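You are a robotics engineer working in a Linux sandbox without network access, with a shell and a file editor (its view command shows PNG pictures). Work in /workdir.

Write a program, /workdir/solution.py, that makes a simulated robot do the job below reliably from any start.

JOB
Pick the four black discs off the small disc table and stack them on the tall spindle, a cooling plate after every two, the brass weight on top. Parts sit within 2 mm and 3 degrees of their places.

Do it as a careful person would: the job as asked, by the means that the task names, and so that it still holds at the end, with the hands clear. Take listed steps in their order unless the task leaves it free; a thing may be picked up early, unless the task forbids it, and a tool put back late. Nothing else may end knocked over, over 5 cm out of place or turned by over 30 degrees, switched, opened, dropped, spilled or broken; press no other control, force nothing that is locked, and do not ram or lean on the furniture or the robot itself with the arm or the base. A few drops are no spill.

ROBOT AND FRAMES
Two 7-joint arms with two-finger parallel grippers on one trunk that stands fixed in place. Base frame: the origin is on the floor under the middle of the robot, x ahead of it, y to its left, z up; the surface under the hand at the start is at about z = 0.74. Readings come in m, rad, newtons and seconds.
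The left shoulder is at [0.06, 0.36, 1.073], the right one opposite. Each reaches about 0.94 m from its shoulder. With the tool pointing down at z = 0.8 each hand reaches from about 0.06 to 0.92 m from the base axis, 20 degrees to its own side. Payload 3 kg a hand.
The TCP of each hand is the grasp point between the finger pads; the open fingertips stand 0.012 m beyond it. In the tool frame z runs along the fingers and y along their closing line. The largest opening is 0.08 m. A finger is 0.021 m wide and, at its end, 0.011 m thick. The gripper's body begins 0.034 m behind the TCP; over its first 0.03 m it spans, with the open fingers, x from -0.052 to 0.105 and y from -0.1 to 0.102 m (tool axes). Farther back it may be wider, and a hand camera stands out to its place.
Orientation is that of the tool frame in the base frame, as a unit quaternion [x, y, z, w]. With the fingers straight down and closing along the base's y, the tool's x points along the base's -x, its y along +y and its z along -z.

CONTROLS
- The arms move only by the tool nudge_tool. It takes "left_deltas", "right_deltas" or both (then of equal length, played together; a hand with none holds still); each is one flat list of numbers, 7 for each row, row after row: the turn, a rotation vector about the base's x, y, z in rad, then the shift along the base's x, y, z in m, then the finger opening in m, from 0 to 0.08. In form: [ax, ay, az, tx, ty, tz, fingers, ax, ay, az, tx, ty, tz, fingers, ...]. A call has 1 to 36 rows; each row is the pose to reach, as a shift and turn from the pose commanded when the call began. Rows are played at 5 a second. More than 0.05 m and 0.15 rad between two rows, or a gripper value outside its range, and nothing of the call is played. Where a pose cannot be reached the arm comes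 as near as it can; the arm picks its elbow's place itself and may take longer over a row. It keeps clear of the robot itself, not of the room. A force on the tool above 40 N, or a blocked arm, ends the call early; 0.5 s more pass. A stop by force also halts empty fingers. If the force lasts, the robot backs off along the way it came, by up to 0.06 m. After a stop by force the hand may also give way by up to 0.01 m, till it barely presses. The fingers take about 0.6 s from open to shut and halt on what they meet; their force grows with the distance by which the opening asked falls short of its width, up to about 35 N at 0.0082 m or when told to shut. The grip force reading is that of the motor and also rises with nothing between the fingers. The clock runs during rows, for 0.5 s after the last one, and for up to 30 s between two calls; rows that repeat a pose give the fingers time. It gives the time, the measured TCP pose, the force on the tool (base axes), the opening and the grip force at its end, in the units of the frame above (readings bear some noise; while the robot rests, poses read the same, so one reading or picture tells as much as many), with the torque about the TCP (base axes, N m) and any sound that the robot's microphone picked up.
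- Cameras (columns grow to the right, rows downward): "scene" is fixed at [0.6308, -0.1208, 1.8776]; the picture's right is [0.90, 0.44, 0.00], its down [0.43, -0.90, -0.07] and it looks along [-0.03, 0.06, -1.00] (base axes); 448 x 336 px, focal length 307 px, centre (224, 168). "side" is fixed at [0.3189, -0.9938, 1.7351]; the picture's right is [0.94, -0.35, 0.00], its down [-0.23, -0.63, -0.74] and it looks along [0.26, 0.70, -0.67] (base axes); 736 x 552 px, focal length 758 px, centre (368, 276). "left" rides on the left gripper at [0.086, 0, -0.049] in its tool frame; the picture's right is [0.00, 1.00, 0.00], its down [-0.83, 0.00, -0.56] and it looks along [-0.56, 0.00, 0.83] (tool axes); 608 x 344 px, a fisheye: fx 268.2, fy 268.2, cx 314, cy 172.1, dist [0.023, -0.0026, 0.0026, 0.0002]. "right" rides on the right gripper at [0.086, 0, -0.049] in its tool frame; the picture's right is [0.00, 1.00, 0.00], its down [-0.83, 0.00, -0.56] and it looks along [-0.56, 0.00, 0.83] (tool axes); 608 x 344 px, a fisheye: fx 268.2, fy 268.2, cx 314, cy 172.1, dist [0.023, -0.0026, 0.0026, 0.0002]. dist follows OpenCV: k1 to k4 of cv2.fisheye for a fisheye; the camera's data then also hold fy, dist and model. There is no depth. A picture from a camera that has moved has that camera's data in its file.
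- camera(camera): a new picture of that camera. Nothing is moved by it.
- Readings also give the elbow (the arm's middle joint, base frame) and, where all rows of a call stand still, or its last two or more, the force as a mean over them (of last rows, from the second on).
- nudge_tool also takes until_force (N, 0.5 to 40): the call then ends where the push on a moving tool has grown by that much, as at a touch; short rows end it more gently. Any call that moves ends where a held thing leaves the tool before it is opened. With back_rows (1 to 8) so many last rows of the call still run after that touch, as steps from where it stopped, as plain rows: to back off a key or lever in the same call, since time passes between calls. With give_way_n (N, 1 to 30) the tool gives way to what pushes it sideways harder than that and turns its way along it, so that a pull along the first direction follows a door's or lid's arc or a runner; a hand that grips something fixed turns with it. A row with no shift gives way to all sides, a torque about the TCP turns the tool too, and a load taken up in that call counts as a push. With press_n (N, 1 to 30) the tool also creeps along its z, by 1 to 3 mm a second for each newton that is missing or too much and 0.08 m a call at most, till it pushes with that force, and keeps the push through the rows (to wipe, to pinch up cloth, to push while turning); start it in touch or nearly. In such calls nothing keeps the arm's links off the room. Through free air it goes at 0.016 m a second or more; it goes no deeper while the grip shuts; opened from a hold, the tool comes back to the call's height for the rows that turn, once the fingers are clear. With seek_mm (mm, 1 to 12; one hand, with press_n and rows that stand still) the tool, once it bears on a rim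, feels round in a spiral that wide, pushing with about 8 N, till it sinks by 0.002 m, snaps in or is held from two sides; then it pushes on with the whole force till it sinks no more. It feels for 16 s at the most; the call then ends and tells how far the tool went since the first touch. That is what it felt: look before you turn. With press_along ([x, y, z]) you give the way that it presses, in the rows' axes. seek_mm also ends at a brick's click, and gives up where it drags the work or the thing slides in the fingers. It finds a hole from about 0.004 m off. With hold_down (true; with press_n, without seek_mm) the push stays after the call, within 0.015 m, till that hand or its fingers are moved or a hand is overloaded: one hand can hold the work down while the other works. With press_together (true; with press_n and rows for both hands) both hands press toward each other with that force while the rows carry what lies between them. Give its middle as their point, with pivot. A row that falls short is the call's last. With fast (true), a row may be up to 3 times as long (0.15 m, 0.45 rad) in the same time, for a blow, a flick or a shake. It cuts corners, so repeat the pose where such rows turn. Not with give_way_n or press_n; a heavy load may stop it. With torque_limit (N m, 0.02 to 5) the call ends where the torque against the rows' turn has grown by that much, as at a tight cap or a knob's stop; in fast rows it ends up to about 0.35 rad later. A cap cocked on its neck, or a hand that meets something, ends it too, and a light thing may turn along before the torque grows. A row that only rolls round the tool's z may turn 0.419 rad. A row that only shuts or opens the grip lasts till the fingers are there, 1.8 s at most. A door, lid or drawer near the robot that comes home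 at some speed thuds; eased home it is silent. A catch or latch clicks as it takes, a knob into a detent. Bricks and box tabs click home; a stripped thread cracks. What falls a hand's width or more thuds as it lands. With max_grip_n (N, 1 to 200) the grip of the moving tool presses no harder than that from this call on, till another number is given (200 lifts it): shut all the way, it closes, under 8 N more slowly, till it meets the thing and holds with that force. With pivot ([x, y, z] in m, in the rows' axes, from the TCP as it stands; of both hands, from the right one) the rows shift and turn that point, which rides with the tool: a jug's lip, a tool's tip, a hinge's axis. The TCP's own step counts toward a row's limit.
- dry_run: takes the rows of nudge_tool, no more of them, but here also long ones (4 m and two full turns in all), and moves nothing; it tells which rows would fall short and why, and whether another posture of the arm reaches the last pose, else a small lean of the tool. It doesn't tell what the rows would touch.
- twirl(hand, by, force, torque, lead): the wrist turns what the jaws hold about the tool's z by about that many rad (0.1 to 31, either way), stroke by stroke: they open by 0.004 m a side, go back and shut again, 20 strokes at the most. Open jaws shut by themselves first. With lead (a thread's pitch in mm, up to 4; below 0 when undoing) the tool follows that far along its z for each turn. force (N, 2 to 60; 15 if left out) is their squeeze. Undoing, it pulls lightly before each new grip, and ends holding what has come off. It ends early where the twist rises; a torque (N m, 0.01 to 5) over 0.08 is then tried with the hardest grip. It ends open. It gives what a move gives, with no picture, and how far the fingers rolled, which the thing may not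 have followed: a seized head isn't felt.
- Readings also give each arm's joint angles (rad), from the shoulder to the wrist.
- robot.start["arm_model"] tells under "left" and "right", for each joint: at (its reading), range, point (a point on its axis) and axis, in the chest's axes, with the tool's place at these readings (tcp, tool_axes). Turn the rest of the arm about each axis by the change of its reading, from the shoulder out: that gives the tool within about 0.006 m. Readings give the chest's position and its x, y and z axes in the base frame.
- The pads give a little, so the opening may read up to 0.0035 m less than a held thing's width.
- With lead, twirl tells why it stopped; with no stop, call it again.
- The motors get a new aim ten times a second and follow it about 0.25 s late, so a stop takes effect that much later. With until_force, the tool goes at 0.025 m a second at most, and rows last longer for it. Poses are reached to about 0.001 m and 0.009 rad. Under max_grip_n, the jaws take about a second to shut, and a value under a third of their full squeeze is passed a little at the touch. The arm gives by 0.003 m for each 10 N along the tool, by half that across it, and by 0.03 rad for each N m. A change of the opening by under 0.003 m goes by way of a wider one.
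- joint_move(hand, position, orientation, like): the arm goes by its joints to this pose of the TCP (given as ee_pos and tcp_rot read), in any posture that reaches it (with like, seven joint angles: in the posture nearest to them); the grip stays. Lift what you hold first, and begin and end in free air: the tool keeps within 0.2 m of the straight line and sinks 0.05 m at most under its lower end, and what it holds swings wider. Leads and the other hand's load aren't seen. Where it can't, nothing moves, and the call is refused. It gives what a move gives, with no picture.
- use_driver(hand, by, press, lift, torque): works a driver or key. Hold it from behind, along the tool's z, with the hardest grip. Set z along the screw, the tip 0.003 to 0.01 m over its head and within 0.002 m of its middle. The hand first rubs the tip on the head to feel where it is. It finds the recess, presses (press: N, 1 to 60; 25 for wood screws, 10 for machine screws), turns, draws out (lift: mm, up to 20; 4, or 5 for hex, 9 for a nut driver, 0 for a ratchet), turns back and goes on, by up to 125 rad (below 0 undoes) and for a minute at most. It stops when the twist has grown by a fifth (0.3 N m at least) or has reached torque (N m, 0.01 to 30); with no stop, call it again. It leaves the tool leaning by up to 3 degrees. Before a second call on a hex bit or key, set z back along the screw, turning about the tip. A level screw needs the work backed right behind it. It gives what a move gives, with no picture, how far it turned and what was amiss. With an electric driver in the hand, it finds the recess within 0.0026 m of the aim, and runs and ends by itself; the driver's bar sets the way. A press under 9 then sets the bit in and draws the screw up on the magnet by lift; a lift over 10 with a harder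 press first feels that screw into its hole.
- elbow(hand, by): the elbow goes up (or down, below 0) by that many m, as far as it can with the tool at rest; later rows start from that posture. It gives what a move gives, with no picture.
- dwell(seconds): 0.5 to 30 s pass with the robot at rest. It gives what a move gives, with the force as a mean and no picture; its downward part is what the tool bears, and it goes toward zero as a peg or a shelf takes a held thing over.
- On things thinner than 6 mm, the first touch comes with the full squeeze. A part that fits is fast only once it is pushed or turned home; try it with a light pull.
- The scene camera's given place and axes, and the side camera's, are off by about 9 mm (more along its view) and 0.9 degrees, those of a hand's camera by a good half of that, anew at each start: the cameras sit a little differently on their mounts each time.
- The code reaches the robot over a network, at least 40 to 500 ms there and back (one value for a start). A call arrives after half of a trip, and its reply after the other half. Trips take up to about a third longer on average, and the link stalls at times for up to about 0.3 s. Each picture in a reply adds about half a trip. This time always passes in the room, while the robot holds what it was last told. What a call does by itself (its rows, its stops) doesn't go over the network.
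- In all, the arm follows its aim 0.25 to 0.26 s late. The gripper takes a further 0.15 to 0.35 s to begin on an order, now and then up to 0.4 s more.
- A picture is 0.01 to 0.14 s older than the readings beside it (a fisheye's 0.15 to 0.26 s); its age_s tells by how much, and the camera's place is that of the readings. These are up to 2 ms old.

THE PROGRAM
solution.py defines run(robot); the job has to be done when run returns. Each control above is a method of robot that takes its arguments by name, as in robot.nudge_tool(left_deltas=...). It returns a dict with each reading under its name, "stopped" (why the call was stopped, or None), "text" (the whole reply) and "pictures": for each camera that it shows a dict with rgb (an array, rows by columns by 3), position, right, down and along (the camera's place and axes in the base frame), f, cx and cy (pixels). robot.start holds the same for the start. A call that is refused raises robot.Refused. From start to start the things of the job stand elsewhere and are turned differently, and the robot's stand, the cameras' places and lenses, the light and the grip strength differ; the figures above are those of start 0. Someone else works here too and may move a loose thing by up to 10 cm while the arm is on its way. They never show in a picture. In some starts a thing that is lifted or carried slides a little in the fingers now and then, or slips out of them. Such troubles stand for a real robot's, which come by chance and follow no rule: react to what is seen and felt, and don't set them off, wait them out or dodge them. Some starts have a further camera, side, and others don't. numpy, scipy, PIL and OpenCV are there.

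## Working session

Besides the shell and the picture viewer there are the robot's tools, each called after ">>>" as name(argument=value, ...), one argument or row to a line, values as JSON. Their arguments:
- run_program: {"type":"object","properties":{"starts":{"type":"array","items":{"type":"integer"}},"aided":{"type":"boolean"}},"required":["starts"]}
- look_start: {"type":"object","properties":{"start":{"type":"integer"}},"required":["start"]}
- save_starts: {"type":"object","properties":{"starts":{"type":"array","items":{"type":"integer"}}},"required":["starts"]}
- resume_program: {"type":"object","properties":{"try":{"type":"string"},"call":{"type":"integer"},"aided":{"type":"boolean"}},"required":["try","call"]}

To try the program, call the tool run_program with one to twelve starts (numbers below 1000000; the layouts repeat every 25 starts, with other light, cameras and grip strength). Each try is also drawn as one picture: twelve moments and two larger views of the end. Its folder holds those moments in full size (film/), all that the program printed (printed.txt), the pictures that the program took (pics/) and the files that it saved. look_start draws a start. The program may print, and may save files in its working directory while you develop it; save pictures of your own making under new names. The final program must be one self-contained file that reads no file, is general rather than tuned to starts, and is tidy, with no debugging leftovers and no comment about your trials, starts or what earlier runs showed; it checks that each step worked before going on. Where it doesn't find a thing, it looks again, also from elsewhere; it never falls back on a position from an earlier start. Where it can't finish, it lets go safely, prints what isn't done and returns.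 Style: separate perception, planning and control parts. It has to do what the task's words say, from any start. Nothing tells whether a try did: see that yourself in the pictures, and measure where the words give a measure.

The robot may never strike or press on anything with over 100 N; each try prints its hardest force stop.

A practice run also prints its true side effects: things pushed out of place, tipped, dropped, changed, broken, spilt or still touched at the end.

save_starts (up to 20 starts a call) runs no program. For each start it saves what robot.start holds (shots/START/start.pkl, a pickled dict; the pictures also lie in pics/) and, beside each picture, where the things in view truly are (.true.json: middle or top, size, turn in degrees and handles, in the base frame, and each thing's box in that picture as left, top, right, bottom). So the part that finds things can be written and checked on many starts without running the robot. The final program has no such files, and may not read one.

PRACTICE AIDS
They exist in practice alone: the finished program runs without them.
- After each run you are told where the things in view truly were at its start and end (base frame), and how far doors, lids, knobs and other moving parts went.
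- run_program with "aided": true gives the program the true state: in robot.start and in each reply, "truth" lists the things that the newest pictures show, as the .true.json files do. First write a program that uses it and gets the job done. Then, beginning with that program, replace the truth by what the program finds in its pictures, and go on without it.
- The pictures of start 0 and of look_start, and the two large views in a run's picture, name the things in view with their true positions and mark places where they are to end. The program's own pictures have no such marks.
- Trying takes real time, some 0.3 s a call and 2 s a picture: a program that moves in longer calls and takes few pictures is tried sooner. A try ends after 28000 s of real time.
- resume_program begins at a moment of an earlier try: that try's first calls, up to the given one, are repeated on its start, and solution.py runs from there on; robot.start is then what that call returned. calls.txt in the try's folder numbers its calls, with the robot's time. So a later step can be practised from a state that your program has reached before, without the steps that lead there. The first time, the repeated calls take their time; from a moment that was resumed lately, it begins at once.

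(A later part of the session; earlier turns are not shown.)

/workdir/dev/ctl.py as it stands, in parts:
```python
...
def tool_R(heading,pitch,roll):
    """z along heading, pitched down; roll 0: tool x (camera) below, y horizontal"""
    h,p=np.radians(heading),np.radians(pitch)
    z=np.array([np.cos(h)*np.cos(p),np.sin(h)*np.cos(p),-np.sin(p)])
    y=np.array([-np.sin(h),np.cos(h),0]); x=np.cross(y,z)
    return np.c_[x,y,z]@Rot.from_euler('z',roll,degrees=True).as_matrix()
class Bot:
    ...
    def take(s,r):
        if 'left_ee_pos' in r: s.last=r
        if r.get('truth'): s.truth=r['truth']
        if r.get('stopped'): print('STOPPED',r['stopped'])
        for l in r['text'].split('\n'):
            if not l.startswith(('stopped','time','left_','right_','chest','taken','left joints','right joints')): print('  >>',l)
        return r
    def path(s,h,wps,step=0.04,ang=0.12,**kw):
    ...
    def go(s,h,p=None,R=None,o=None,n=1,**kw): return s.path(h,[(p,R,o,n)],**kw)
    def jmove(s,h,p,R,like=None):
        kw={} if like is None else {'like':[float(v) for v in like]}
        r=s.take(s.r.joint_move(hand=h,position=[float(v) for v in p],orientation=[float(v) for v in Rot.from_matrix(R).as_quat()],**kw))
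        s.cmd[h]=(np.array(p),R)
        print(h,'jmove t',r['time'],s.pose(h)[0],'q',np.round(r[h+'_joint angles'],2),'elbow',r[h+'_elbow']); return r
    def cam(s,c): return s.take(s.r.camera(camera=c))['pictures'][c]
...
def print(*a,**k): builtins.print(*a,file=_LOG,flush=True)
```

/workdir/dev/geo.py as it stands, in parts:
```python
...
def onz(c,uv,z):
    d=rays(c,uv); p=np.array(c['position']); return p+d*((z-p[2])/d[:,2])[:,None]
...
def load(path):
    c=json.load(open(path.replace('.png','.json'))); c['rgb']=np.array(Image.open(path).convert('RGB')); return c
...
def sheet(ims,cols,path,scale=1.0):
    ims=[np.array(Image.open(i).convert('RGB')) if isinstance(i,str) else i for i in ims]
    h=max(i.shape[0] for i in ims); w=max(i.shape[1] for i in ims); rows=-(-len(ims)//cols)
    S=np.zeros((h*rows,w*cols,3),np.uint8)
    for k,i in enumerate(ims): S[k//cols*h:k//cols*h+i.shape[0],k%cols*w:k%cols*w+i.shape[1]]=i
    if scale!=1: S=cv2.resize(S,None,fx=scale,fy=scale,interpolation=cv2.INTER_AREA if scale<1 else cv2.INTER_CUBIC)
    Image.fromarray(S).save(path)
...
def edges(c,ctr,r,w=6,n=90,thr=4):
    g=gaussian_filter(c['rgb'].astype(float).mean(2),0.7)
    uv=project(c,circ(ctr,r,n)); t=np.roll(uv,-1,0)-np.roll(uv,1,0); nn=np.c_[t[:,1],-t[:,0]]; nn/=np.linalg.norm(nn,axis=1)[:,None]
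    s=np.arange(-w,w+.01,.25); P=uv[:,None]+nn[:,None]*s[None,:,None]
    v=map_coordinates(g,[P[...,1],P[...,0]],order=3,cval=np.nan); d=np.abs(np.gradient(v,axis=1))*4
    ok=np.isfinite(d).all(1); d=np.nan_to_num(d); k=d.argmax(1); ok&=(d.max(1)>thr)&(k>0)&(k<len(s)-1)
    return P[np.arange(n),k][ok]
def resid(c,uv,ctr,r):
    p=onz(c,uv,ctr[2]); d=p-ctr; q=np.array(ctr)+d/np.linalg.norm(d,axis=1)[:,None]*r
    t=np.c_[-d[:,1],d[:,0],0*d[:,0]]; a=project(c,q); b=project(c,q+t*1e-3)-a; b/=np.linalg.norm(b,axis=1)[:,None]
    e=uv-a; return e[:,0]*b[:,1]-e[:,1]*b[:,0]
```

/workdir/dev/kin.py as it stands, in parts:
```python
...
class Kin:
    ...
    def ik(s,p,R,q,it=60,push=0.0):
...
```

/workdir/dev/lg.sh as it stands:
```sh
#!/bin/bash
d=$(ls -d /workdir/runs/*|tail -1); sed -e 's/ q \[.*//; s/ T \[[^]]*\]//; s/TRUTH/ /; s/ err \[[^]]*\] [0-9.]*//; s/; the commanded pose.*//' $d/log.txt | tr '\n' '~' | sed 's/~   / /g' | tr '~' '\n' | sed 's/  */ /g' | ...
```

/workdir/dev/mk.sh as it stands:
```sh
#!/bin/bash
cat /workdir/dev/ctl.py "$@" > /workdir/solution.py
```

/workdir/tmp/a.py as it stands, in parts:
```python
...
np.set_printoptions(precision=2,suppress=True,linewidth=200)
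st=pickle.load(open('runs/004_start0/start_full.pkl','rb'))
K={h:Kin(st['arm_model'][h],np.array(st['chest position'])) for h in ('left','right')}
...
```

```bash
cd /workdir; dev/lg.sh | sed 's/ in tool.*//; s/^[a-z]* t //' 
```

```text
4.1 at [ 0.6199 -0.4203 0.9494] F [0.7, -0.1, 0.4] op 0.0797 0.0
ik [ 0.9088 0.1941 0.0281 2.4048 -1.6288 1.1315 -2.152 ] 1.9412305427393208e-08
left jmove t 8.3 [0.4797 0.0414 0.9403]
10.3 at [0.4784 0.0425 0.8286] F [-1.0, -0.2, 0.7] op 0.0471 0.0
11.6 at [0.5111 0.0515 0.828 ] F [-0.2, -0.2, -0.4] op 0.0471 0.1 [0.579, 0.077, 0.813] tilt 0 [0.812, 0.814]
13.1 at [0.5121 0.0527 0.8319] F [-0.1, -0.3, 5.9] op 0.0039 34.3 [0.583, 0.078, 0.817] tilt 10 [0.797, 0.838]
14.4 at [0.5125 0.0533 0.8469] F [1.4, 0.5, 2.7] op 0.0013 34.2 [0.58, 0.078, 0.823] tilt 19 [0.786, 0.859]
15.8 at [0.5103 0.0534 0.8713] F [-0.1, 0.7, 0.7] op 0.0008 34.6
17.3 at [0.5127 0.0526 0.9294] F [0.0, 0.2, -0.3] op 0.0008 35.2 [0.581, 0.078, 0.911] tilt 14 [0.883, 0.938]
20.6 at [ 0.5045 -0.159 0.8742] F [-0.4, -0.8, 0.2] op 0.0008 34.8 [0.579, -0.146, 0.86] tilt 10 [0.84, 0.881]
21.5 at [ 0.5056 -0.157 0.8741] F [-0.7, 0.4, -0.5] op 0.0008 35.4 [0.579, -0.144, 0.86] tilt 10 [0.839, 0.88]
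23.7 at [ 0.5038 -0.1575 0.8355] F [-2.6, 0.2, 1.6] op 0.0008 34.7 [0.578, -0.145, 0.823] tilt 10 [0.803, 0.843]
25.1 at [ 0.5061 -0.1581 0.836 ] F [0.4, 0.4, -0.6] op 0.0121 0.0 [0.578, -0.145, 0.817] tilt 11 [0.795, 0.839]
27.1 at [ 0.4981 -0.1569 0.8227] F [0.3, 0.0, 0.2] op 0.02 0.1 [0.578, -0.145, 0.802] tilt 12 [0.778, 0.826]
28.7 at [ 0.4991 -0.1584 0.8142] F [0.5, 0.7, -0.7] op 0.0241 0.1 [0.578, -0.145, 0.802] tilt 12 [0.778, 0.826]
29.8 at [ 0.4972 -0.1577 0.8074] F [-0.4, -0.4, -0.5] op 0.0241 0.1 [0.578, -0.145, 0.783] tilt 9 [0.765, 0.801]
31.0 at [ 0.4997 -0.156 0.8017] F [-0.8, -0.3, -0.7] op 0.0241 0.3 [0.578, -0.145, 0.781] tilt 7 [0.767, 0.796]
32.1 at [ 0.4945 -0.1582 0.7986] F [0.2, 0.0, 0.1] op 0.0243 0.0 [0.578, -0.145, 0.775] tilt 0 [0.774, 0.776]
33.2 at [ 0.4868 -0.1605 0.7967] F [0.4, 0.3, -0.3] op 0.0243 0.1 [0.578, -0.145, 0.775] tilt 0 [0.774, 0.776]
34.5 at [ 0.4897 -0.1604 0.7861] F [0.0, -0.2, 0.5] op 0.0243 0.0 [0.578, -0.145, 0.775] tilt 0 [0.774, 0.776]
36.0 at [ 0.454 -0.165 0.9184] F [0.6, 0.6, 0.3] op 0.0399 0.0
[([0.578, -0.145, 0.775], 0)]
39.7 at [0.4975 0.2271 0.8289] F [-1.1, -1.1, -0.3] op 0.0529 0.0
41.1 at [0.5239 0.2453 0.8281] F [1.1, -0.3, -0.3] op 0.0529 0.2 [0.579, 0.284, 0.813] tilt 0 [0.812, 0.814]
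42.4 at [0.5237 0.2453 0.8312] F [-0.9, 0.1, 7.9] op 0.0077 34.7 [0.584, 0.287, 0.817] tilt 11 [0.794, 0.841]
43.7 at [0.5229 0.246 0.8471] F [-0.4, 0.4, 0.6] op 0.0007 35.3 [0.581, 0.285, 0.823] tilt 20 [0.781, 0.864]
45.0 at [0.5236 0.2457 0.8723] F [-0.4, 0.5, 0.4] op 0.0007 34.8
46.6 at [0.5239 0.2456 0.9298] F [-0.4, -0.2, 0.1] op 0.0007 34.6 [0.582, 0.286, 0.912] tilt 14 [0.882, 0.942]
51.0 at [ 0.5082 -0.158 0.8736] F [0.8, 0.4, -0.3] op 0.0007 35.4 [0.58, -0.145, 0.861] tilt 10 [0.839, 0.883]
51.9 at [ 0.5061 -0.1585 0.8736] F [0.4, -0.5, -0.8] op 0.0007 35.3 [0.579, -0.145, 0.86] tilt 10 [0.838, 0.882]
54.1 at [ 0.5071 -0.1569 0.8357] F [-1.2, 1.2, -0.2] op 0.0007 35.1 [0.578, -0.145, 0.823] tilt 10 [0.801, 0.845]
55.8 at [ 0.5071 -0.1569 0.8355] F [0.0, -0.7, -0.8] op 0.0119 0.0 [0.578, -0.145, 0.815] tilt 13 [0.787, 0.842]
57.3 at [ 0.4979 -0.1595 0.8236] F [-0.1, -0.7, -0.4] op 0.02 0.1 [0.578, -0.145, 0.796] tilt 13 [0.768, 0.824]
58.9 at [ 0.4968 -0.1603 0.8147] F [0.4, -0.4, 0.6] op 0.0238 0.0 [0.578, -0.145, 0.796] tilt 13 [0.768, 0.824]
60.0 at [ 0.4974 -0.1589 0.8083] F [0.1, 0.0, -0.3] op 0.0239 0.4 [0.579, -0.145, 0.787] tilt 7 [0.771, 0.802]
61.2 at [ 0.4986 -0.1588 0.8028] F [-0.6, -0.6, -0.1] op 0.0238 0.2 [0.578, -0.145, 0.784] tilt 5 [0.772, 0.795]
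62.3 at [ 0.4927 -0.16 0.8005] F [-0.1, -0.2, -0.5] op 0.0238 0.0 [0.578, -0.145, 0.776] tilt 0 [0.776, 0.777]
63.4 at [ 0.4863 -0.1604 0.7975] F [-0.6, 0.3, 0.0] op 0.0238 0.0 [0.578, -0.145, 0.776] tilt 0 [0.776, 0.777]
64.8 at [ 0.4876 -0.1621 0.7859] F [-0.6, 0.3, -0.4] op 0.0238 0.0 [0.578, -0.145, 0.776] tilt 0 [0.776, 0.777]
66.3 at [ 0.4526 -0.1687 0.9155] F [0.3, 0.7, 0.6] op 0.0401 0.1
[([0.578, -0.145, 0.776], 0), ([0.578, -0.145, 0.775], 0)]
STOPPED stopped in row 15 (left hand): the force on the tool passed its limit at 40 N (the readings are from after the stop)
 >> stops so far: 1, the hardest at 40 N
70.6 at [0.7038 0.2261 0.8256] F [-0.4, 0.8, 1.7] op 0.0438 0.1
 >> stops so far: 1, the hardest at 40 N
71.9 at [0.7218 0.2339 0.8219] F [-20.1, -10.0, 4.9] op 0.0438 0.2 [0.786, 0.284, 0.813] tilt 0 [0.812, 0.814]
 >> stops so far: 1, the hardest at 40 N
74.2 at [0.7213 0.2328 0.8238] F [-23.3, -9.6, 8.3] op 0.0081 34.5 [0.787, 0.284, 0.815] tilt 4 [0.805, 0.825]
 >> stops so far: 1, the hardest at 40 N
75.5 at [0.7142 0.2262 0.8377] F [-32.2, -14.9, 1.1] op 0.0016 35.0 [0.786, 0.283, 0.819] tilt 11 [0.796, 0.841]
 >> stops so far: 1, the hardest at 40 N
76.8 at [0.7311 0.2437 0.8662] F [0.4, 0.0, -0.1] op 0.0006 34.6
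 >> stops so far: 1, the hardest at 40 N
78.5 at [0.7288 0.2439 0.9311] F [0.0, -0.6, 0.0] op 0.0006 35.2 [0.798, 0.304, 0.906] tilt 15 [0.875, 0.938]
 >> stops so far: 1, the hardest at 40 N
83.3 at [ 0.4892 -0.1707 0.8786] F [0.5, -1.3, -0.6] op 0.0006 35.0 [0.579, -0.145, 0.861] tilt 11 [0.837, 0.884]
 >> stops so far: 1, the hardest at 40 N
84.3 at [ 0.4887 -0.1706 0.879 ] F [-0.6, 0.6, -1.4] op 0.0006 35.0 [0.578, -0.144, 0.861] tilt 11 [0.837, 0.885]
 >> stops so far: 1, the hardest at 40 N
86.5 at [ 0.4877 -0.1717 0.8413] F [0.1, -0.2, -0.3] op 0.0006 35.0 [0.579, -0.145, 0.825] tilt 10 [0.803, 0.848]
 >> stops so far: 1, the hardest at 40 N
87.8 at [ 0.4875 -0.1715 0.8417] F [-0.9, 0.4, 0.3] op 0.0124 0.3 [0.578, -0.145, 0.819] tilt 11 [0.794, 0.843]
 >> stops so far: 1, the hardest at 40 N
89.5 at [ 0.4978 -0.1609 0.8231] F [0.4, -0.4, 0.0] op 0.0205 0.1 [0.578, -0.145, 0.797] tilt 12 [0.771, 0.823]
 >> stops so far: 1, the hardest at 40 N
91.2 at [ 0.4981 -0.1588 0.8147] F [-0.1, 1.2, -0.2] op 0.0244 0.2 [0.578, -0.145, 0.797] tilt 12 [0.771, 0.823]
 >> stops so far: 1, the hardest at 40 N
92.3 at [ 0.4994 -0.1592 0.8092] F [-0.5, 0.6, 0.0] op 0.0244 0.2 [0.578, -0.145, 0.797] tilt 12 [0.771, 0.822]
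 >> stops so far: 1, the hardest at 40 N
93.4 at [ 0.5008 -0.159 0.8062] F [-0.3, 0.6, -0.6] op 0.0247 0.2 [0.578, -0.145, 0.786] tilt 6 [0.773, 0.799]
 >> stops so far: 1, the hardest at 40 N
94.5 at [ 0.4944 -0.1602 0.8038] F [0.1, 0.0, 0.0] op 0.0243 0.1 [0.578, -0.145, 0.778] tilt 0 [0.777, 0.779]
 >> stops so far: 1, the hardest at 40 N
95.7 at [ 0.4877 -0.1617 0.8018] F [1.2, -0.2, 0.7] op 0.0243 0.0 [0.578, -0.145, 0.778] tilt 0 [0.777, 0.779]
 >> stops so far: 1, the hardest at 40 N
97.0 at [ 0.4874 -0.162 0.7883] F [0.3, 0.1, -0.5] op 0.0243 0.0 [0.578, -0.145, 0.778] tilt 0 [0.777, 0.779]
 >> stops so far: 1, the hardest at 40 N
98.5 at [ 0.4507 -0.167 0.9187] F [0.2, 0.3, -0.6] op 0.0402 0.0
[([0.578, -0.145, 0.776], 0), ([0.578, -0.145, 0.775], 0), ([0.578, -0.145, 0.778], 0)]
 >> stops so far: 1, the hardest at 40 N
101.6 at [0.5027 0.1991 1.0507] F [0.6, -0.1, -0.3] op 0.0402 0.2
 >> stops so far: 1, the hardest at 40 N
104.0 at [ 0.6204 -0.4206 1.0482] F [-1.0, -0.8, -0.2] op 0.0797 0.1
ik [-0.1952 0.5822 -0.1782 1.8141 1.5197 1.2692 -0.7704] 4.873636869334687e-07
 >> stops so far: 1, the hardest at 40 N
right jmove t 106.1 [ 0.7328 -0.4333 0.9412]
 >> stops so far: 1, the hardest at 40 N
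108.2 at [ 0.7352 -0.4332 0.8272] F [0.3, 0.0, -0.6] op 0.0469 0.0
 >> stops so far: 1, the hardest at 40 N
109.5 at [ 0.7519 -0.4035 0.826 ] F [-0.4, -0.3, -0.8] op 0.0469 0.1 [0.786, -0.34, 0.813] tilt 0 [0.812, 0.815]
 >> stops so far: 1, the hardest at 40 N
111.1 at [ 0.7501 -0.4033 0.8304] F [-0.5, -0.2, 6.8] op 0.0062 35.2 [0.788, -0.337, 0.818] tilt 10 [0.796, 0.84]
 >> stops so far: 1, the hardest at 40 N
112.4 at [ 0.7503 -0.4031 0.8473] F [2.3, 2.2, 2.0] op 0.0031 35.2 [0.786, -0.34, 0.824] tilt 19 [0.783, 0.864]
 >> stops so far: 1, the hardest at 40 N
113.7 at [ 0.7493 -0.4042 0.8707] F [0.4, -0.3, -1.6] op 0.0028 34.9
 >> stops so far: 1, the hardest at 40 N
115.4 at [ 0.7484 -0.4038 0.9298] F [-0.4, 0.4, -2.3] op 0.0028 35.0 [0.786, -0.339, 0.911] tilt 14 [0.88, 0.942]
 >> stops so far: 1, the hardest at 40 N
118.9 at [ 0.5592 -0.2178 0.8737] F [-0.1, 0.7, -1.2] op 0.0028 34.9 [0.578, -0.145, 0.861] tilt 10 [0.838, 0.884]
 >> stops so far: 1, the hardest at 40 N
119.8 at [ 0.5591 -0.2177 0.8735] F [-0.1, 0.3, -2.2] op 0.0028 35.0 [0.577, -0.145, 0.861] tilt 10 [0.838, 0.883]
 >> stops so far: 1, the hardest at 40 N
122.0 at [ 0.5594 -0.217 0.8371] F [0.5, 2.3, -1.4] op 0.0028 35.3 [0.578, -0.145, 0.824] tilt 10 [0.802, 0.846]
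 >> stops so far: 1, the hardest at 40 N
123.7 at [ 0.5601 -0.2183 0.836 ] F [-0.6, 0.2, -4.5] op 0.0121 1.8 [0.578, -0.145, 0.817] tilt 10 [0.794, 0.841]
 >> stops so far: 1, the hardest at 40 N
125.7 at [ 0.5577 -0.2255 0.8233] F [0.5, 0.4, 0.4] op 0.0208 0.0 [0.578, -0.145, 0.805] tilt 10 [0.783, 0.826]
 >> stops so far: 1, the hardest at 40 N
127.3 at [ 0.5576 -0.2242 0.8161] F [0.3, 0.7, 0.4] op 0.0244 0.1 [0.578, -0.145, 0.805] tilt 10 [0.783, 0.826]
 >> stops so far: 1, the hardest at 40 N
128.5 at [ 0.5585 -0.2246 0.8114] F [0.3, -1.9, -0.8] op 0.0247 1.0 [0.578, -0.145, 0.79] tilt 7 [0.775, 0.806]
 >> stops so far: 1, the hardest at 40 N
129.6 at [ 0.5577 -0.2226 0.807 ] F [0.1, -1.6, -1.1] op 0.0245 0.2 [0.578, -0.144, 0.789] tilt 6 [0.775, 0.802]
 >> stops so far: 1, the hardest at 40 N
130.7 at [ 0.5568 -0.2304 0.8044] F [-0.2, -0.4, 0.2] op 0.0246 0.0 [0.578, -0.145, 0.78] tilt 0 [0.778, 0.781]
 >> stops so far: 1, the hardest at 40 N
131.9 at [ 0.5555 -0.2363 0.8013] F [-0.2, -0.4, -0.6] op 0.0246 0.1 [0.578, -0.145, 0.78] tilt 0 [0.778, 0.781]
 >> stops so far: 1, the hardest at 40 N
133.3 at [ 0.5541 -0.2344 0.7904] F [-1.6, 0.1, 0.3] op 0.0246 0.1 [0.578, -0.145, 0.78] tilt 0 [0.778, 0.781]
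 >> stops so far: 1, the hardest at 40 N
134.9 at [ 0.5468 -0.2707 0.9186] F [0.4, -0.6, -0.5] op 0.0394 0.0
[([0.578, -0.145, 0.776], 0), ([0.578, -0.145, 0.775], 0), ([0.578, -0.145, 0.778], 0), ([0.578, -0.145, 0.78], 0)]
```

```bash
cd /workdir; sed -i "s/('stopped','time',/('stops so','stopped','time',/" dev/ctl.py; cat > tmp/e4.py <<'EOF'
def run(robot):
    b=Bot(robot)
    # low side views under the discs, fingers closing vertically
    st=robot.start
    K={h:Kin(st['arm_model'][h],np.array(st['chest position'])) for h in ('left','right')}
    b.go('right',[0.6,-0.42,1.05])
    p=np.array([0.40,0.10,0.95]); R=tool_R(35,25,-90)
    q,e=K['left'].ik(p,R,[0.9,0.6,0,2.2,-2.,0.9,-1.9],80,0.02); b.jmove('left',p,R,q)
    b.go('left',[0.43,0.235,0.79],tool_R(-5+35,15,-90)); b.cam('left')
    b.go('left',[0.43,0.235,0.79],tool_R(15,15,-90)); b.cam('left')
    b.go('left',[0.45,0.235,0.95],tool_R(15,35,-90)); b.cam('left')
    p=np.array([0.58,-0.33,0.95]); R=tool_R(60,20,90)
    q,e=K['right'].ik(p,R,[-0.03,0.25,-0.31,2.31,1.42,1.34,-0.95],80,0.02); b.jmove('right',p,R,q)
    b.go('right',[0.62,-0.33,0.80],tool_R(50,45,90)); b.cam('right')
EOF
dev/mk.sh dev/kin.py tmp/e4.py; cat > tmp/b.py <<'EOF'
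import sys; sys.path.insert(0,'dev')
from geo import *
np.set_printoptions(precision=4,suppress=True)
cs=pickle.load(open('tmp/cs.pkl','rb'))
def fit(name,x,keys,ws=(4,2,2)):
    x=np.array(x,float)
    for w in ws:
        obs=[(cs[k],edges(cs[k],x[:3],x[3],w)) for k in keys]; obs=[o for o in obs if len(o[1])>8]
        s=least_squares(lambda x:np.concatenate([resid(c,uv,x[:3],x[3]) for c,uv in obs]),x,loss='cauchy',f_scale=0.5,x_scale=0.01); x=s.x
    print(name,x,np.median(abs(s.fun)).round(2)); return x
for k,uv in ((18,(574,776-688)),(22,(1758-1216,852-688)),(3,(525,165))):
    for z in (0.76,0.77,0.78): print(k,z,onz(cs[k],uv,z))
fit('hub',[.6825,.1805,.77,.022],(18,22))
fit('hub',[.6825,.1805,.76,.022],(18,22))
EOF
python3 tmp/b.py
```

```text
18 0.76 [[0.6818 0.1941 0.76  ]]
18 0.77 [[0.6821 0.181  0.77  ]]
18 0.78 [[0.6824 0.168  0.78  ]]
22 0.76 [[0.6829 0.1927 0.76  ]]
22 0.77 [[0.679 0.181 0.77 ]]
22 0.78 [[0.6752 0.1693 0.78  ]]
3 0.76 [[0.6942 0.1906 0.76  ]]
3 0.77 [[0.688  0.1793 0.77  ]]
3 0.78 [[0.6818 0.1679 0.78  ]]
hub [0.6831 0.1862 0.7675 0.022 ] 0.26
hub [0.6852 0.1898 0.7566 0.0211] 0.47
```

>>> run_program(
  starts=[0],
  aided=true,
)

```text
start 0: the program ran to its end; ended at 17 s after 11 calls; force stops 0; side effects: none; picture: runs/011_start0/film.png
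truly, at the start (base frame, m): black disc middle [0.579, 0.284, 0.813], turned -90.0 degrees; black disc middle [0.579, 0.077, 0.813], turned -90.0 degrees; small cooling plate middle [0.786, -0.13, 0.813], turned -90.0 degrees; black disc middle [0.786, 0.284, 0.813], turned -90.0 degrees; black disc middle [0.786, 0.077, 0.813], turned -90.0 degrees; small cooling plate middle [0.786, -0.34, 0.813], turned -90.0 degrees; brass ring weight middle [0.66, -0.035, 0.757], turned -172.0 degrees
truly, at the end (base frame, m): black disc middle [0.579, 0.284, 0.813], turned -90.0 degrees; black disc middle [0.579, 0.077, 0.813], turned -90.0 degrees; small cooling plate middle [0.786, -0.13, 0.813], turned -90.0 degrees; black disc middle [0.786, 0.284, 0.813], turned -90.0 degrees; black disc middle [0.786, 0.077, 0.813], turned -90.0 degrees; small cooling plate middle [0.786, -0.34, 0.813], turned -90.0 degrees; brass ring weight middle [0.66, -0.035, 0.757], turned -172.0 degrees
```

```bash
cd /workdir; dev/lg.sh; python3 -c "
import sys,glob; sys.path.insert(0,'dev')
from geo import *
d=sorted(glob.glob('runs/*'))[-1]
f=sorted(glob.glob(d+'/pics/*.png'))[4:]
ims=[np.rot90(load(x)['rgb'][:,130:480],-1 if 'left' in x else 1) for x in f]
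sheet(ims,2,'tmp/s.png',2)
"
```

```text
right t 1.5 at [ 0.5999 -0.4206 1.0509] F [0.5, 0.7, -0.8] op 0.0797 0.0
left jmove t 5.7 [0.3992 0.0997 0.9499]
left t 7.6 at [0.4275 0.2358 0.7889] F [0.2, -0.1, -0.2] op 0.0801 0.0
left t 9.3 at [0.4304 0.2343 0.7919] F [-0.3, 0.4, 0.5] op 0.0801 0.1
left t 11.5 at [0.449 0.2337 0.9506] F [0.2, 0.9, -1.6] op 0.0801 0.1
right jmove t 15.0 [ 0.5799 -0.3296 0.9501]
right t 16.5 at [ 0.6195 -0.3291 0.8002] F [-0.9, 0.5, 0.5] op 0.0797 0.0
```

View /workdir/tmp/s.png

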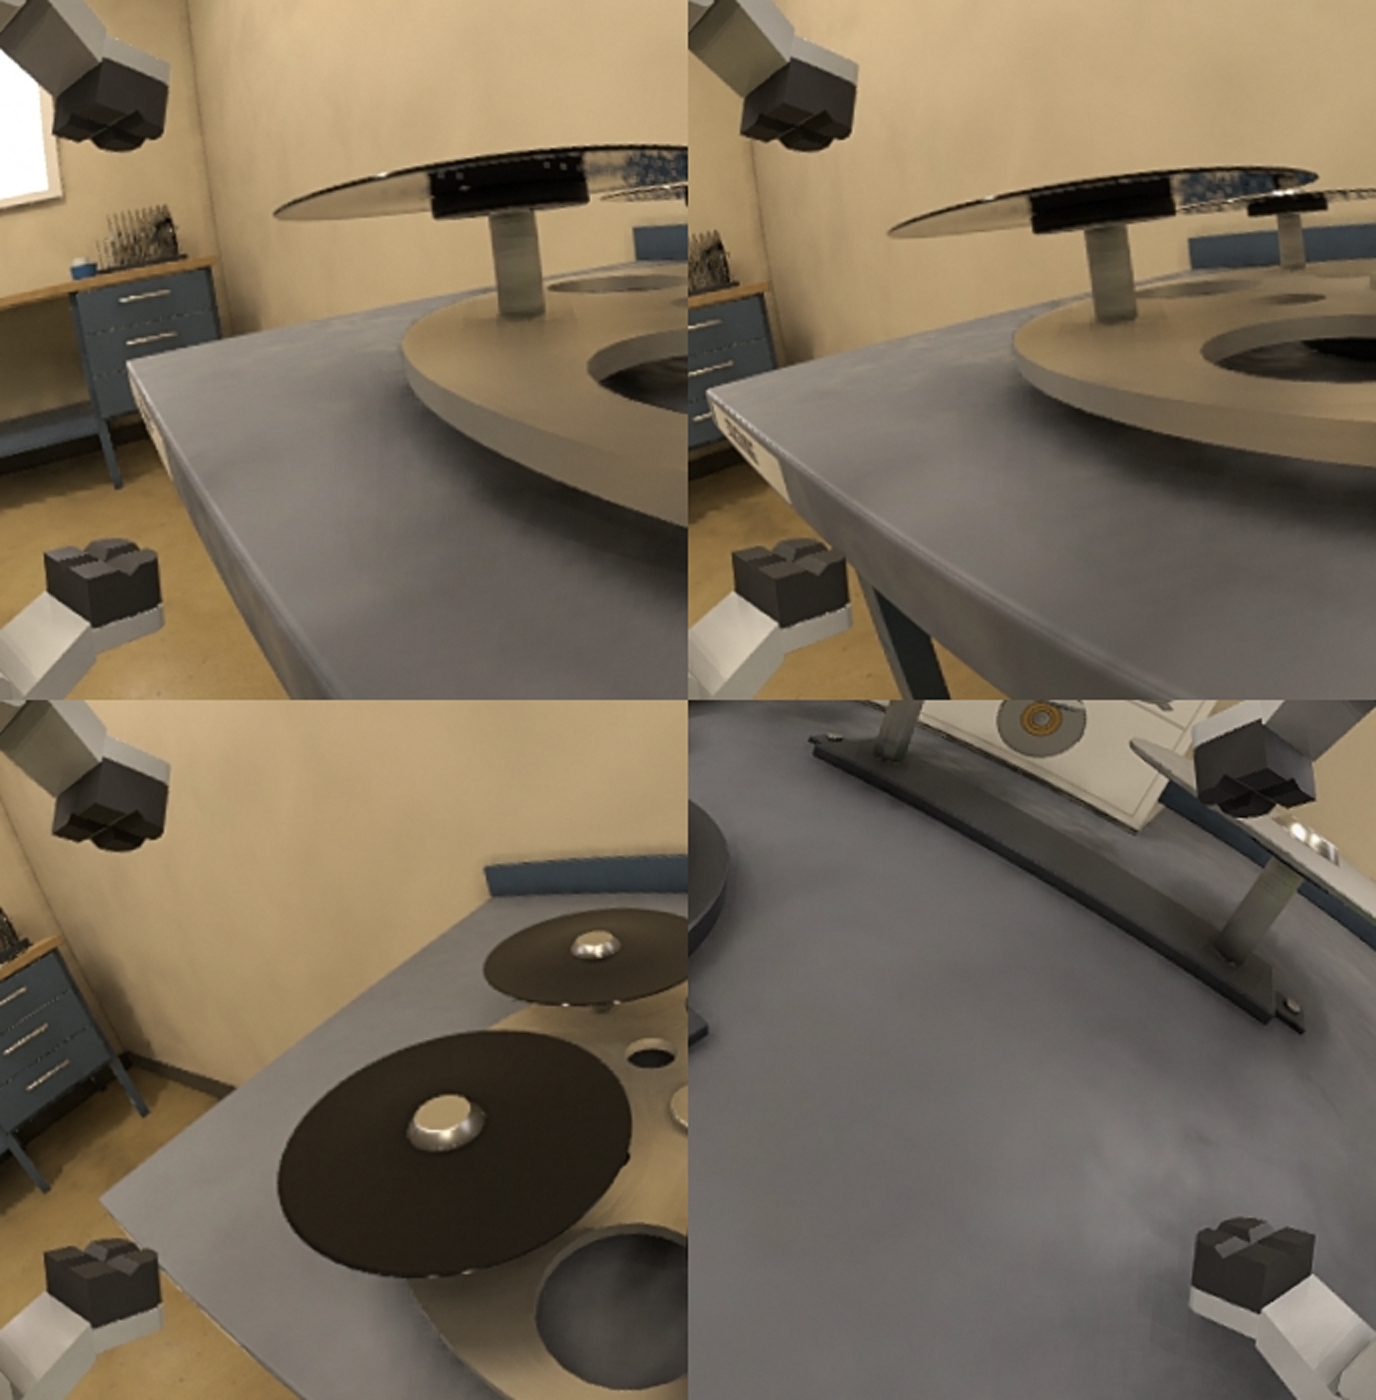

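```bash
cd /workdir; mkdir -p src; cat > src/0_head.py <<'EOF'
"""Stack four discs, two cooling plates and the brass weight on the tall spindle.

The flat parts are wider than the gripper opens, so each is pinched at its rim,
threaded onto the spindle nearly level, and then guided down the shaft with its
rim held loosely between the fingers. The weight is taken by its collar from above.
"""
import itertools
import math
from collections import namedtuple
from dataclasses import dataclass, field

import cv2
import numpy as np
from scipy.ndimage import gaussian_filter, map_coordinates
from scipy.optimize import least_squares
from scipy.spatial.transform import Rotation

# Sizes in metres; heights are above the bench top.
Kind = namedtuple("Kind", "name radius thickness")
DISC = Kind("black disc", 0.0875, 0.0017)
PLATE = Kind("cooling plate", 0.089, 0.003)
ORDER = (DISC, DISC, PLATE, DISC, DISC, PLATE)
HOLE_RADIUS = 0.0185
SHOULDER_RADIUS, SHOULDER_HEIGHT, PEG_RADIUS, PEG_HEIGHT = 0.034, 0.072, 0.014, 0.080
TABLE_RADIUS, TABLE_UNDERSIDE, TABLE_HEIGHT, HUB_RADIUS, HUB_HEIGHT = 0.19, 0.012, 0.026, 0.023, 0.031
BASE_RADIUS, BASE_HEIGHT, PLATFORM_RADIUS, PLATFORM_HEIGHT = 0.072, 0.008, 0.052, 0.034
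SHAFT_RADIUS, SHAFT_HEIGHT, TIP_RADIUS, TIP_HEIGHT = 0.0177, 0.088, 0.006, 0.109
FLANGE_RADIUS, FLANGE_HEIGHT, COLLAR_RADIUS, COLLAR_HEIGHT, BORE_RADIUS = 0.04, 0.006, 0.027, 0.034, 0.019
FINGERTIP = 0.012
BENCH = 0.74
HANDS = ("left", "right")
UP = np.array([0.0, 0.0, 1.0])


class Failure(Exception):
    """The job cannot go on."""


@dataclass(eq=False)
class Part:
    kind: Kind
    xy: np.ndarray


@dataclass
class World:
    """What is known of the bench and the things on it."""
    spindle: np.ndarray
    table: np.ndarray
    pegs: list
    waiting: list
    weight: np.ndarray = None
    stacked: list = field(default_factory=list)

    @property
    def stack_top(self):
        return BENCH + PLATFORM_HEIGHT + sum(kind.thickness for kind in self.stacked)


def point(xy, z):
    return np.array([xy[0], xy[1], z])


def direction(degrees):
    return np.array([math.cos(math.radians(degrees)), math.sin(math.radians(degrees)), 0.0])


def rotation_between(before, after):
    return Rotation.from_matrix(after @ before.T).as_rotvec()


def rotation_by(vector):
    return cv2.Rodrigues(np.asarray(vector, float))[0]


EOF
cat > src/2_planning.py <<'EOF'
# ----------------------------------------------------------------------------
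# Planning
# ----------------------------------------------------------------------------

Pose = namedtuple("Pose", "position axes opening")
CARRY_HEIGHT = BENCH + 0.21
THREAD_PITCH = 10
MIN_CLEARANCE = 0.004
MIN_JOINT_MARGIN = 0.12


def interpolate(a, b, count):
    """The poses that lead from a to b in equal steps, b included."""
    turn = rotation_between(a.axes, b.axes)
    return [Pose(a.position + f * (b.position - a.position), rotation_by(f * turn) @ a.axes,
                 a.opening + f * (b.opening - a.opening)) for f in np.arange(1, count + 1) / count]


def subdivide(poses, step, turn):
    """The path through the poses, without the first, in steps no longer than those given."""
    path = []
    for a, b in zip(poses, poses[1:]):
        count = max(np.linalg.norm(b.position - a.position) / step,
                    np.linalg.norm(rotation_between(a.axes, b.axes)) / turn, 1)
        path += interpolate(a, b, math.ceil(count - 1e-6))
    return path


def shifted(pose, by):
    return pose._replace(position=pose.position + by)


def at_height(pose, z):
    return pose._replace(position=point(pose.position, z))


def upright_axes(heading, pitch=90):
    """Tool axes with the fingers closing horizontally and the camera looking along the heading."""
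    z = direction(heading) * math.cos(math.radians(pitch)) - UP * math.sin(math.radians(pitch))
    y = direction(heading + 90)
    return np.column_stack([np.cross(y, z), y, z])


class Kinematics:
    """One arm's joints, from the robot's own description of them."""

    def __init__(self, start, hand):
        model = start["arm_model"][hand]
        origin, chest = np.array(start["chest position"]), np.array(start["chest axes"]).T
        self.reference = np.array(model["at"])
        self.low, self.high = np.array(model["range"]).T
        self.points = origin + np.array(model["point"]) @ chest.T
        self.axes = np.array(model["axis"]) @ chest.T
        self.axes /= np.linalg.norm(self.axes, axis=1)[:, None]
        self.tcp = origin + chest @ model["tcp"]
        self.tool = Rotation.from_matrix(chest @ np.array(model["tool_axes"]).T).as_matrix()

    def forward(self, joints):
        """TCP, tool axes, and a point and the direction of each joint's axis."""
        turn, shift = np.eye(3), np.zeros(3)
        points, axes = np.empty((7, 3)), np.empty((7, 3))
        for i, angle in enumerate(joints - self.reference):
            points[i], axes[i] = turn @ self.points[i] + shift, turn @ self.axes[i]
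            turn = turn @ rotation_by(angle * self.axes[i])
            shift = points[i] - turn @ self.points[i]
        return turn @ self.tcp + shift, turn @ self.tool, points, axes

    def margin(self, joints):
        return min((joints - self.low).min(), (self.high - joints).min())

    def solve(self, pose, joints, settle=25):
        """Joint angles for a pose, found from those given and away from the limits; or None."""
        joints = np.array(joints, float)
        for step in range(settle + 15):
            position, axes, points, joint_axes = self.forward(joints)
            turn = cv2.Rodrigues(pose.axes @ axes.T)[0].ravel()
            error = np.r_[pose.position - position, 0.3 * turn]
            if step >= settle and np.abs(error).max() < 2e-4:
                return joints
            jacobian = np.vstack([np.cross(joint_axes, position - points).T, 0.3 * joint_axes.T])
            change = jacobian.T @ np.linalg.solve(jacobian @ jacobian.T + 1e-4 * np.eye(6), error)
            if step < settle:
                push = (joints - self.low + 0.1) ** -3.0 - (self.high - joints + 0.1) ** -3.0
                push[2] -= 4 * joints[2]
                free = np.linalg.svd(jacobian)[2][-1]
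                change += free * np.clip(0.03 * free @ push, -0.1, 0.1)
            joints = np.clip(joints + change / max(1, np.abs(change).max() / 0.4), self.low, self.high)
        return None

    def postures(self, pose):
        """Elbow-up solutions with the wrist bent either way, the freest first."""
        found = []
        offset = pose.position - self.points[0]
        swing = math.atan2(offset[1], offset[0]) * np.sign(self.axes[0, 2])
        middle = (self.low[6] + self.high[6]) / 2
        for bend, roll in itertools.product((-1.5, 1.5), (-1.5, 1.5)):
            joints = self.solve(pose, [swing, 0.5, 0, 2.0, bend, 1.0, middle + roll])
            if joints is None or self.forward(joints)[2][3, 2] < self.points[0, 2] + 0.05:
                continue
            if all(np.abs(joints - other).max() > 0.7 for other in found):
                found.append(joints)
        return sorted(found, key=self.margin, reverse=True)

    def follow(self, poses, joints):
        """Joint angles along a path that begins near those given; None if it breaks off."""
        track = []
        for pose in poses:
            joints = self.solve(pose, joints, settle=3)
            if joints is None or self.margin(joints) < MIN_JOINT_MARGIN:
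                return None
            track.append(joints)
        return track

    def wrist_spheres(self, joints):
        """Centres and radii of spheres that enclose the wrist and the forearm."""
        _, axes, points, joint_axes = self.forward(joints)
        elbow, wrist = points[3], points[4]
        back = wrist + np.outer([-0.05, 0.05], joint_axes[5])
        last = points[6] + axes[:, 2] * ((wrist - points[6]) @ axes[:, 2])
        centres = np.vstack([back, last + np.outer([-0.03, 0.02, 0.07], axes[:, 2]),
                             wrist + np.outer([0.25, 0.5], elbow - wrist)])
        return centres, np.array([0.062, 0.062, 0.055, 0.055, 0.055, 0.1, 0.08])


def box_points(low, high, spacing):
    """Points on the surface of a box."""
    ticks = [np.linspace(a, b, math.ceil((b - a) / spacing) + 1) for a, b in zip(low, high)]
    grid = np.array(list(itertools.product(*ticks)))
    return grid[(np.isclose(grid, low) | np.isclose(grid, high)).any(axis=1)]


HAND_POINTS = np.vstack([
    box_points((-0.032, -0.102, -0.1), (0.032, 0.102, -0.034), 0.022),
    box_points((-0.035, -0.106, -0.165), (0.035, 0.106, -0.1), 0.04),
    box_points((0.066, -0.022, -0.08), (0.108, 0.022, -0.028), 0.026),
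    box_points((0.03, -0.01, -0.11), (0.075, 0.01, -0.06), 0.026)])
FINGER_POINTS = np.array([(x, y, z) for x in (-0.0105, 0.0105) for y, z in (
    (0, FINGERTIP), (0.011, FINGERTIP), (0.013, -0.006), (0.02, -0.02), (0.026, -0.034))])


def obstacles(world, without=None):
    """The things on the bench as upright cylinders: rows of x, y, radius, bottom, top."""
    rows = [(*world.table, TABLE_RADIUS, TABLE_UNDERSIDE, TABLE_HEIGHT),
            (*world.table, HUB_RADIUS, 0, HUB_HEIGHT),
            (*world.spindle, BASE_RADIUS, 0, BASE_HEIGHT),
            (*world.spindle, PLATFORM_RADIUS, 0, PLATFORM_HEIGHT),
            (*world.spindle, SHAFT_RADIUS, 0, TIP_HEIGHT)]
    rows += [(*(world.spindle + (0, side * 0.08)), 0.014, 0, BASE_HEIGHT) for side in (-1, 1)]
    for peg in world.pegs:
        rows += [(*peg, SHOULDER_RADIUS, SHOULDER_HEIGHT - 0.012, SHOULDER_HEIGHT),
                 (*peg, HOLE_RADIUS, 0, PEG_HEIGHT)]
    rows += [(*part.xy, part.kind.radius, SHOULDER_HEIGHT, SHOULDER_HEIGHT + part.kind.thickness)
             for part in world.waiting if part is not without]
    if world.stacked and without != "stack":
        rows.append((*world.spindle, PLATE.radius, PLATFORM_HEIGHT, world.stack_top - BENCH))
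    if world.weight is not None and without != "weight":
        rows += [(*world.weight, FLANGE_RADIUS, 0, FLANGE_HEIGHT),
                 (*world.weight, COLLAR_RADIUS, 0, COLLAR_HEIGHT)]
    return np.array(rows) + (0, 0, 0, BENCH, BENCH)


def distances(points, cylinders, slack=0.005):
    """Distance from each point to the nearest cylinder, whose radius is widened by the slack."""
    x, y, radius, bottom, top = cylinders.T
    across = np.hypot(points[:, :1] - x, points[:, 1:2] - y) - radius - slack
    above = np.maximum(points[:, 2:] - top, bottom - points[:, 2:])
    outside = np.hypot(np.maximum(across, 0), np.maximum(above, 0))
    return (outside + np.minimum(np.maximum(across, above), 0)).min(axis=1)


def hand_clearance(poses, cylinders, slack=0.005):
    """Least distance between the cylinders and the hand on its way through the poses."""
    points = []
    for pose in [poses[0]] + subdivide(poses, 0.02, 0.2):
        finger = FINGER_POINTS + (0, pose.opening / 2, 0)
        points.append(np.vstack([HAND_POINTS, finger, finger * (1, -1, 1)]) @ pose.axes.T + pose.position)
    points = np.vstack(points)
    points = points[points[:, 2] < cylinders[:, 4].max() + 0.03]
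    return min(distances(points, cylinders, slack).min(initial=1.0), 0.03)


def arm_clearance(kinematics, track, cylinders):
    centres, radii = map(np.concatenate, zip(*map(kinematics.wrist_spheres, track)))
    return (np.minimum(distances(centres, cylinders), centres[:, 2] - BENCH) - radii).min()


@dataclass
class RimGrip:
    """A hand that points at a flat part's middle, with one finger above its rim and one below."""
    kind: Kind
    xy: np.ndarray
    heading: float
    side: int

    def pose(self, pitch, opening, inside, z, finger, along):
        """The pose that puts a point of a finger's pad at a height, so far inside the rim.

        finger is 1 for the upper one and -1 for the lower; along is measured from the TCP.
        """
        forward, tilt = direction(self.heading), math.radians(pitch)
        tool_z = forward * math.cos(tilt) - UP * math.sin(tilt)
        upward = forward * math.sin(tilt) + UP * math.cos(tilt)
        axes = np.column_stack([np.cross(self.side * upward, tool_z), self.side * upward, tool_z])
        target = point(self.xy, z) - (self.kind.radius - inside) * forward
        return Pose(target - finger * opening / 2 * upward - along * tool_z, axes, opening)

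    def picking(self, style):
        """Poses above the rim, beside it and around it; then shut, off the peg and raised."""
        pitch, opening, along = style
        under = BENCH + SHOULDER_HEIGHT - 0.004
        beside = self.pose(pitch, opening, -0.028, under, -1, along)
        around = self.pose(pitch, opening, 0, under, -1, along)
        free = self.pose(20, 0, 0.016, BENCH + SHOULDER_HEIGHT + 0.046, 1, 0)
        return [at_height(beside, CARRY_HEIGHT), beside, around,
                around._replace(opening=0), free, at_height(free, CARRY_HEIGHT)]

    def threading(self, centre_in_tool=None):
        """Poses that hold the part high above the spindle, over its tip and on its shaft."""
        pose = self.pose(THREAD_PITCH, 0, 0, 0, 1, 0)
        if centre_in_tool is None:
            centre_in_tool = np.array([0, 0, self.kind.radius - 0.012])
        pose = pose._replace(position=point(self.xy, 0) - pose.axes @ centre_in_tool)
        return [at_height(pose, CARRY_HEIGHT), shifted(pose, UP * (BENCH + TIP_HEIGHT + 0.012)),
                at_height(pose, BENCH + 0.097)]

    def lowering(self, top):
        """Poses that guide the loose rim down onto a stack, slip off it and smooth it down."""
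        steps = ((30, 0.02, 0.022, BENCH + 0.085), (50, 0.024, 0.025, top + 0.026),
                 (52, 0.024, 0.013, top + 0.02), (54, 0.024, 0.013, top + self.kind.thickness + 0.006))
        return [self.pose(pitch, opening, inside, z, 1, FINGERTIP) for pitch, opening, inside, z in steps]

    def leaving(self, top):
        clear = self.pose(50, 0.024, -0.015, top + 0.035, 1, FINGERTIP)
        return [clear, at_height(clear, CARRY_HEIGHT)]


# Pitch, opening and the rim's place along the lower pad. A flat hand strains the part least;
# a steep one keeps the gripper's body above the disc table.
PICK_STYLES = ((25, 0.046, -0.008), (45, 0.04, 0.0))
Transfer = namedtuple("Transfer", "hand part style source target posture")


def facing(kinematics, xy):
    offset = xy - kinematics.points[0, :2]
    return math.degrees(math.atan2(offset[1], offset[0]))


def grip_options(kinematics, kind, xy, side, bend, path_of, cylinders, count=3):
    """The best headings to one side of the arm's own direction, as (score, grip, posture)."""
    clear = []
    for turn in range(15, 106, 6):
        grip = RimGrip(kind, xy, facing(kinematics, xy) + bend * turn, side)
        clearance = hand_clearance(path_of(grip), cylinders)
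        if clearance >= MIN_CLEARANCE:
            clear.append((min(clearance, 0.015) / 0.015 - abs(turn - 60) / 150, grip))
    options = []
    for score, grip in sorted(clear, key=lambda option: -option[0]):
        path = path_of(grip)
        for posture in kinematics.postures(path[0]):
            track = kinematics.follow(subdivide(path, 0.08, 0.3), posture)
            if track and arm_clearance(kinematics, track, cylinders) > 0:
                margin = min(map(kinematics.margin, track))
                options.append((score + min(margin, 0.5) / 0.5, grip, posture))
                break
        if len(options) == count:
            break
    return options


def placing_path(grip, top):
    return grip.threading() + grip.lowering(top) + grip.leaving(top)


def plan_transfers(world, kind, arms):
    """Yield ways to bring a waiting part of this kind to the spindle, the best first."""
    top, candidates = world.stack_top, []
    for (hand, kinematics), side, bend in itertools.product(arms.items(), (1, -1), (1, -1)):
        targets = grip_options(kinematics, kind, world.spindle, side, bend,
                               lambda grip: placing_path(grip, top), obstacles(world, "stack"))
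        parts = [part for part in world.waiting if part.kind is kind and targets
                 and np.linalg.norm(part.xy - kinematics.points[0, :2]) < 0.97]
        for part, style in itertools.product(parts, PICK_STYLES):
            sources = grip_options(kinematics, kind, part.xy, side, bend,
                                   lambda grip: grip.picking(style), obstacles(world, part))
            for (a, source, posture), (b, target, _) in itertools.product(sources, targets):
                score = min(a, b) + 0.3 * (a + b) - style[0] / 200
                candidates.append((score, Transfer(hand, part, style, source, target, posture)))
    for _, transfer in sorted(candidates, key=lambda candidate: -candidate[0]):
        picking, placing = transfer.source.picking(transfer.style), placing_path(transfer.target, top)
        if (arms[transfer.hand].follow(subdivide(picking + placing, 0.08, 0.3), transfer.posture)
                and hand_clearance([picking[-1], placing[0]], obstacles(world, transfer.part)) > 0.005):
            yield transfer


EOF
cat > tmp/plan_test.py <<'EOF'
import sys,json,glob,pickle,time
exec(open('src/0_head.py').read()+open('src/2_planning.py').read())
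st=pickle.load(open('runs/004_start0/start_full.pkl','rb'))
arms={h:Kinematics(st,h) for h in HANDS}
def truth_world(s):
    th={}
    for f in glob.glob(f'shots/{s}/pics/*.true.json'):
        for t in json.load(open(f))['things']: th[(t['name'],tuple(t['centre']))]=t
    D=sorted([np.array(k[1][:2]) for k in th if k[0]=='black disc'],key=tuple); P=sorted([np.array(k[1][:2]) for k in th if 'plate' in k[0]],key=tuple)
    W=[np.array(k[1][:2]) for k in th if 'brass' in k[0]][0]
    parts=[Part(DISC,d) for d in D]+[Part(PLATE,p) for p in P]
    for p,n in zip(parts,'BADCFE'): p.n=n
    return World(D[0]+(-.0005,-.222),np.mean(D,0),D+P,parts,W)
if __name__=='__main__':
  for s in map(int,sys.argv[1:]):
    w=truth_world(s); out=[]; t0=time.time()
    for kind in ORDER:
        t=next(plan_transfers(w,kind,arms),None)
        if t is None: out.append('NONE'); break
        pk,pl=t.source.picking(t.style),placing_path(t.target,w.stack_top)
        tr=arms[t.hand].follow(subdivide(pk+pl,.08,.3),t.posture)
        out.append('%s%s%+d p%d %d>%d c%d/%d m%.1f'%(t.part.n,t.hand[0],t.source.side,t.style[0],t.source.heading,t.target.heading,1e3*hand_clearance(pk,obstacles(w,t.part)),1e3*hand_clearance(pl,obstacles(w,'stack')),min(map(arms[t.hand].margin,tr))))
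        w.waiting.remove(t.part); w.stacked.append(kind)
    print(s,'%.0fs'%(time.time()-t0),' | '.join(out),flush=True)
EOF
export OMP_NUM_THREADS=1; (python3 tmp/plan_test.py 0 1 2 > tmp/o1 &  python3 tmp/plan_test.py 3 4 7 > tmp/o2; wait); cat tmp/o1 tmp/o2
```

```text
0 20s Bl+1 p25 28>12 c23/17 m0.8 | Ar+1 p25 -5>-34 c23/18 m0.6 | Fr+1 p25 58>79 c24/19 m0.6 | Cl-1 p25 -62>-59 c15/22 m0.2 | NONE
1 26s Bl+1 p25 39>21 c23/17 m0.8 | Ar+1 p25 25>-28 c17/18 m0.5 | Fr+1 p25 65>85 c24/18 m0.8 | Cl-1 p25 -67>-62 c22/13 m0.5 | Dl+1 p45 25>21 c6/24 m0.9 | El-1 p45 -65>-62 c6/13 m0.5
2 26s Bl+1 p25 25>9 c23/17 m0.6 | Ar+1 p25 -2>-32 c23/18 m0.5 | Fr+1 p25 58>105 c24/17 m0.8 | Dl+1 p45 28>9 c6/22 m0.9 | Cl-1 p25 -63>-62 c16/14 m0.2 | Er+1 p25 63>105 c18/25 m0.8
3 23s Bl+1 p25 26>12 c23/17 m0.7 | Ar+1 p25 -10>-40 c23/18 m0.7 | Fr+1 p25 54>55 c24/21 m0.5 | Dl+1 p45 27>12 c6/22 m0.7 | Cl-1 p25 -66>-59 c20/24 m0.2 | Er+1 p25 64>55 c17/24 m0.5
4 27s Bl+1 p25 35>16 c23/17 m0.5 | Ar+1 p25 6>-23 c23/18 m0.5 | Fr+1 p25 67>96 c24/18 m0.7 | Cl-1 p25 -66>-61 c22/15 m0.4 | Dl+1 p45 29>16 c6/24 m0.8 | Er+1 p25 65>96 c14/24 m0.7
7 23s Bl+1 p25 35>16 c23/17 m0.5 | Ar+1 p25 6>-22 c23/18 m0.5 | Fr+1 p25 67>91 c24/19 m0.6 | Cl-1 p25 -66>-61 c21/15 m0.4 | NONE
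```

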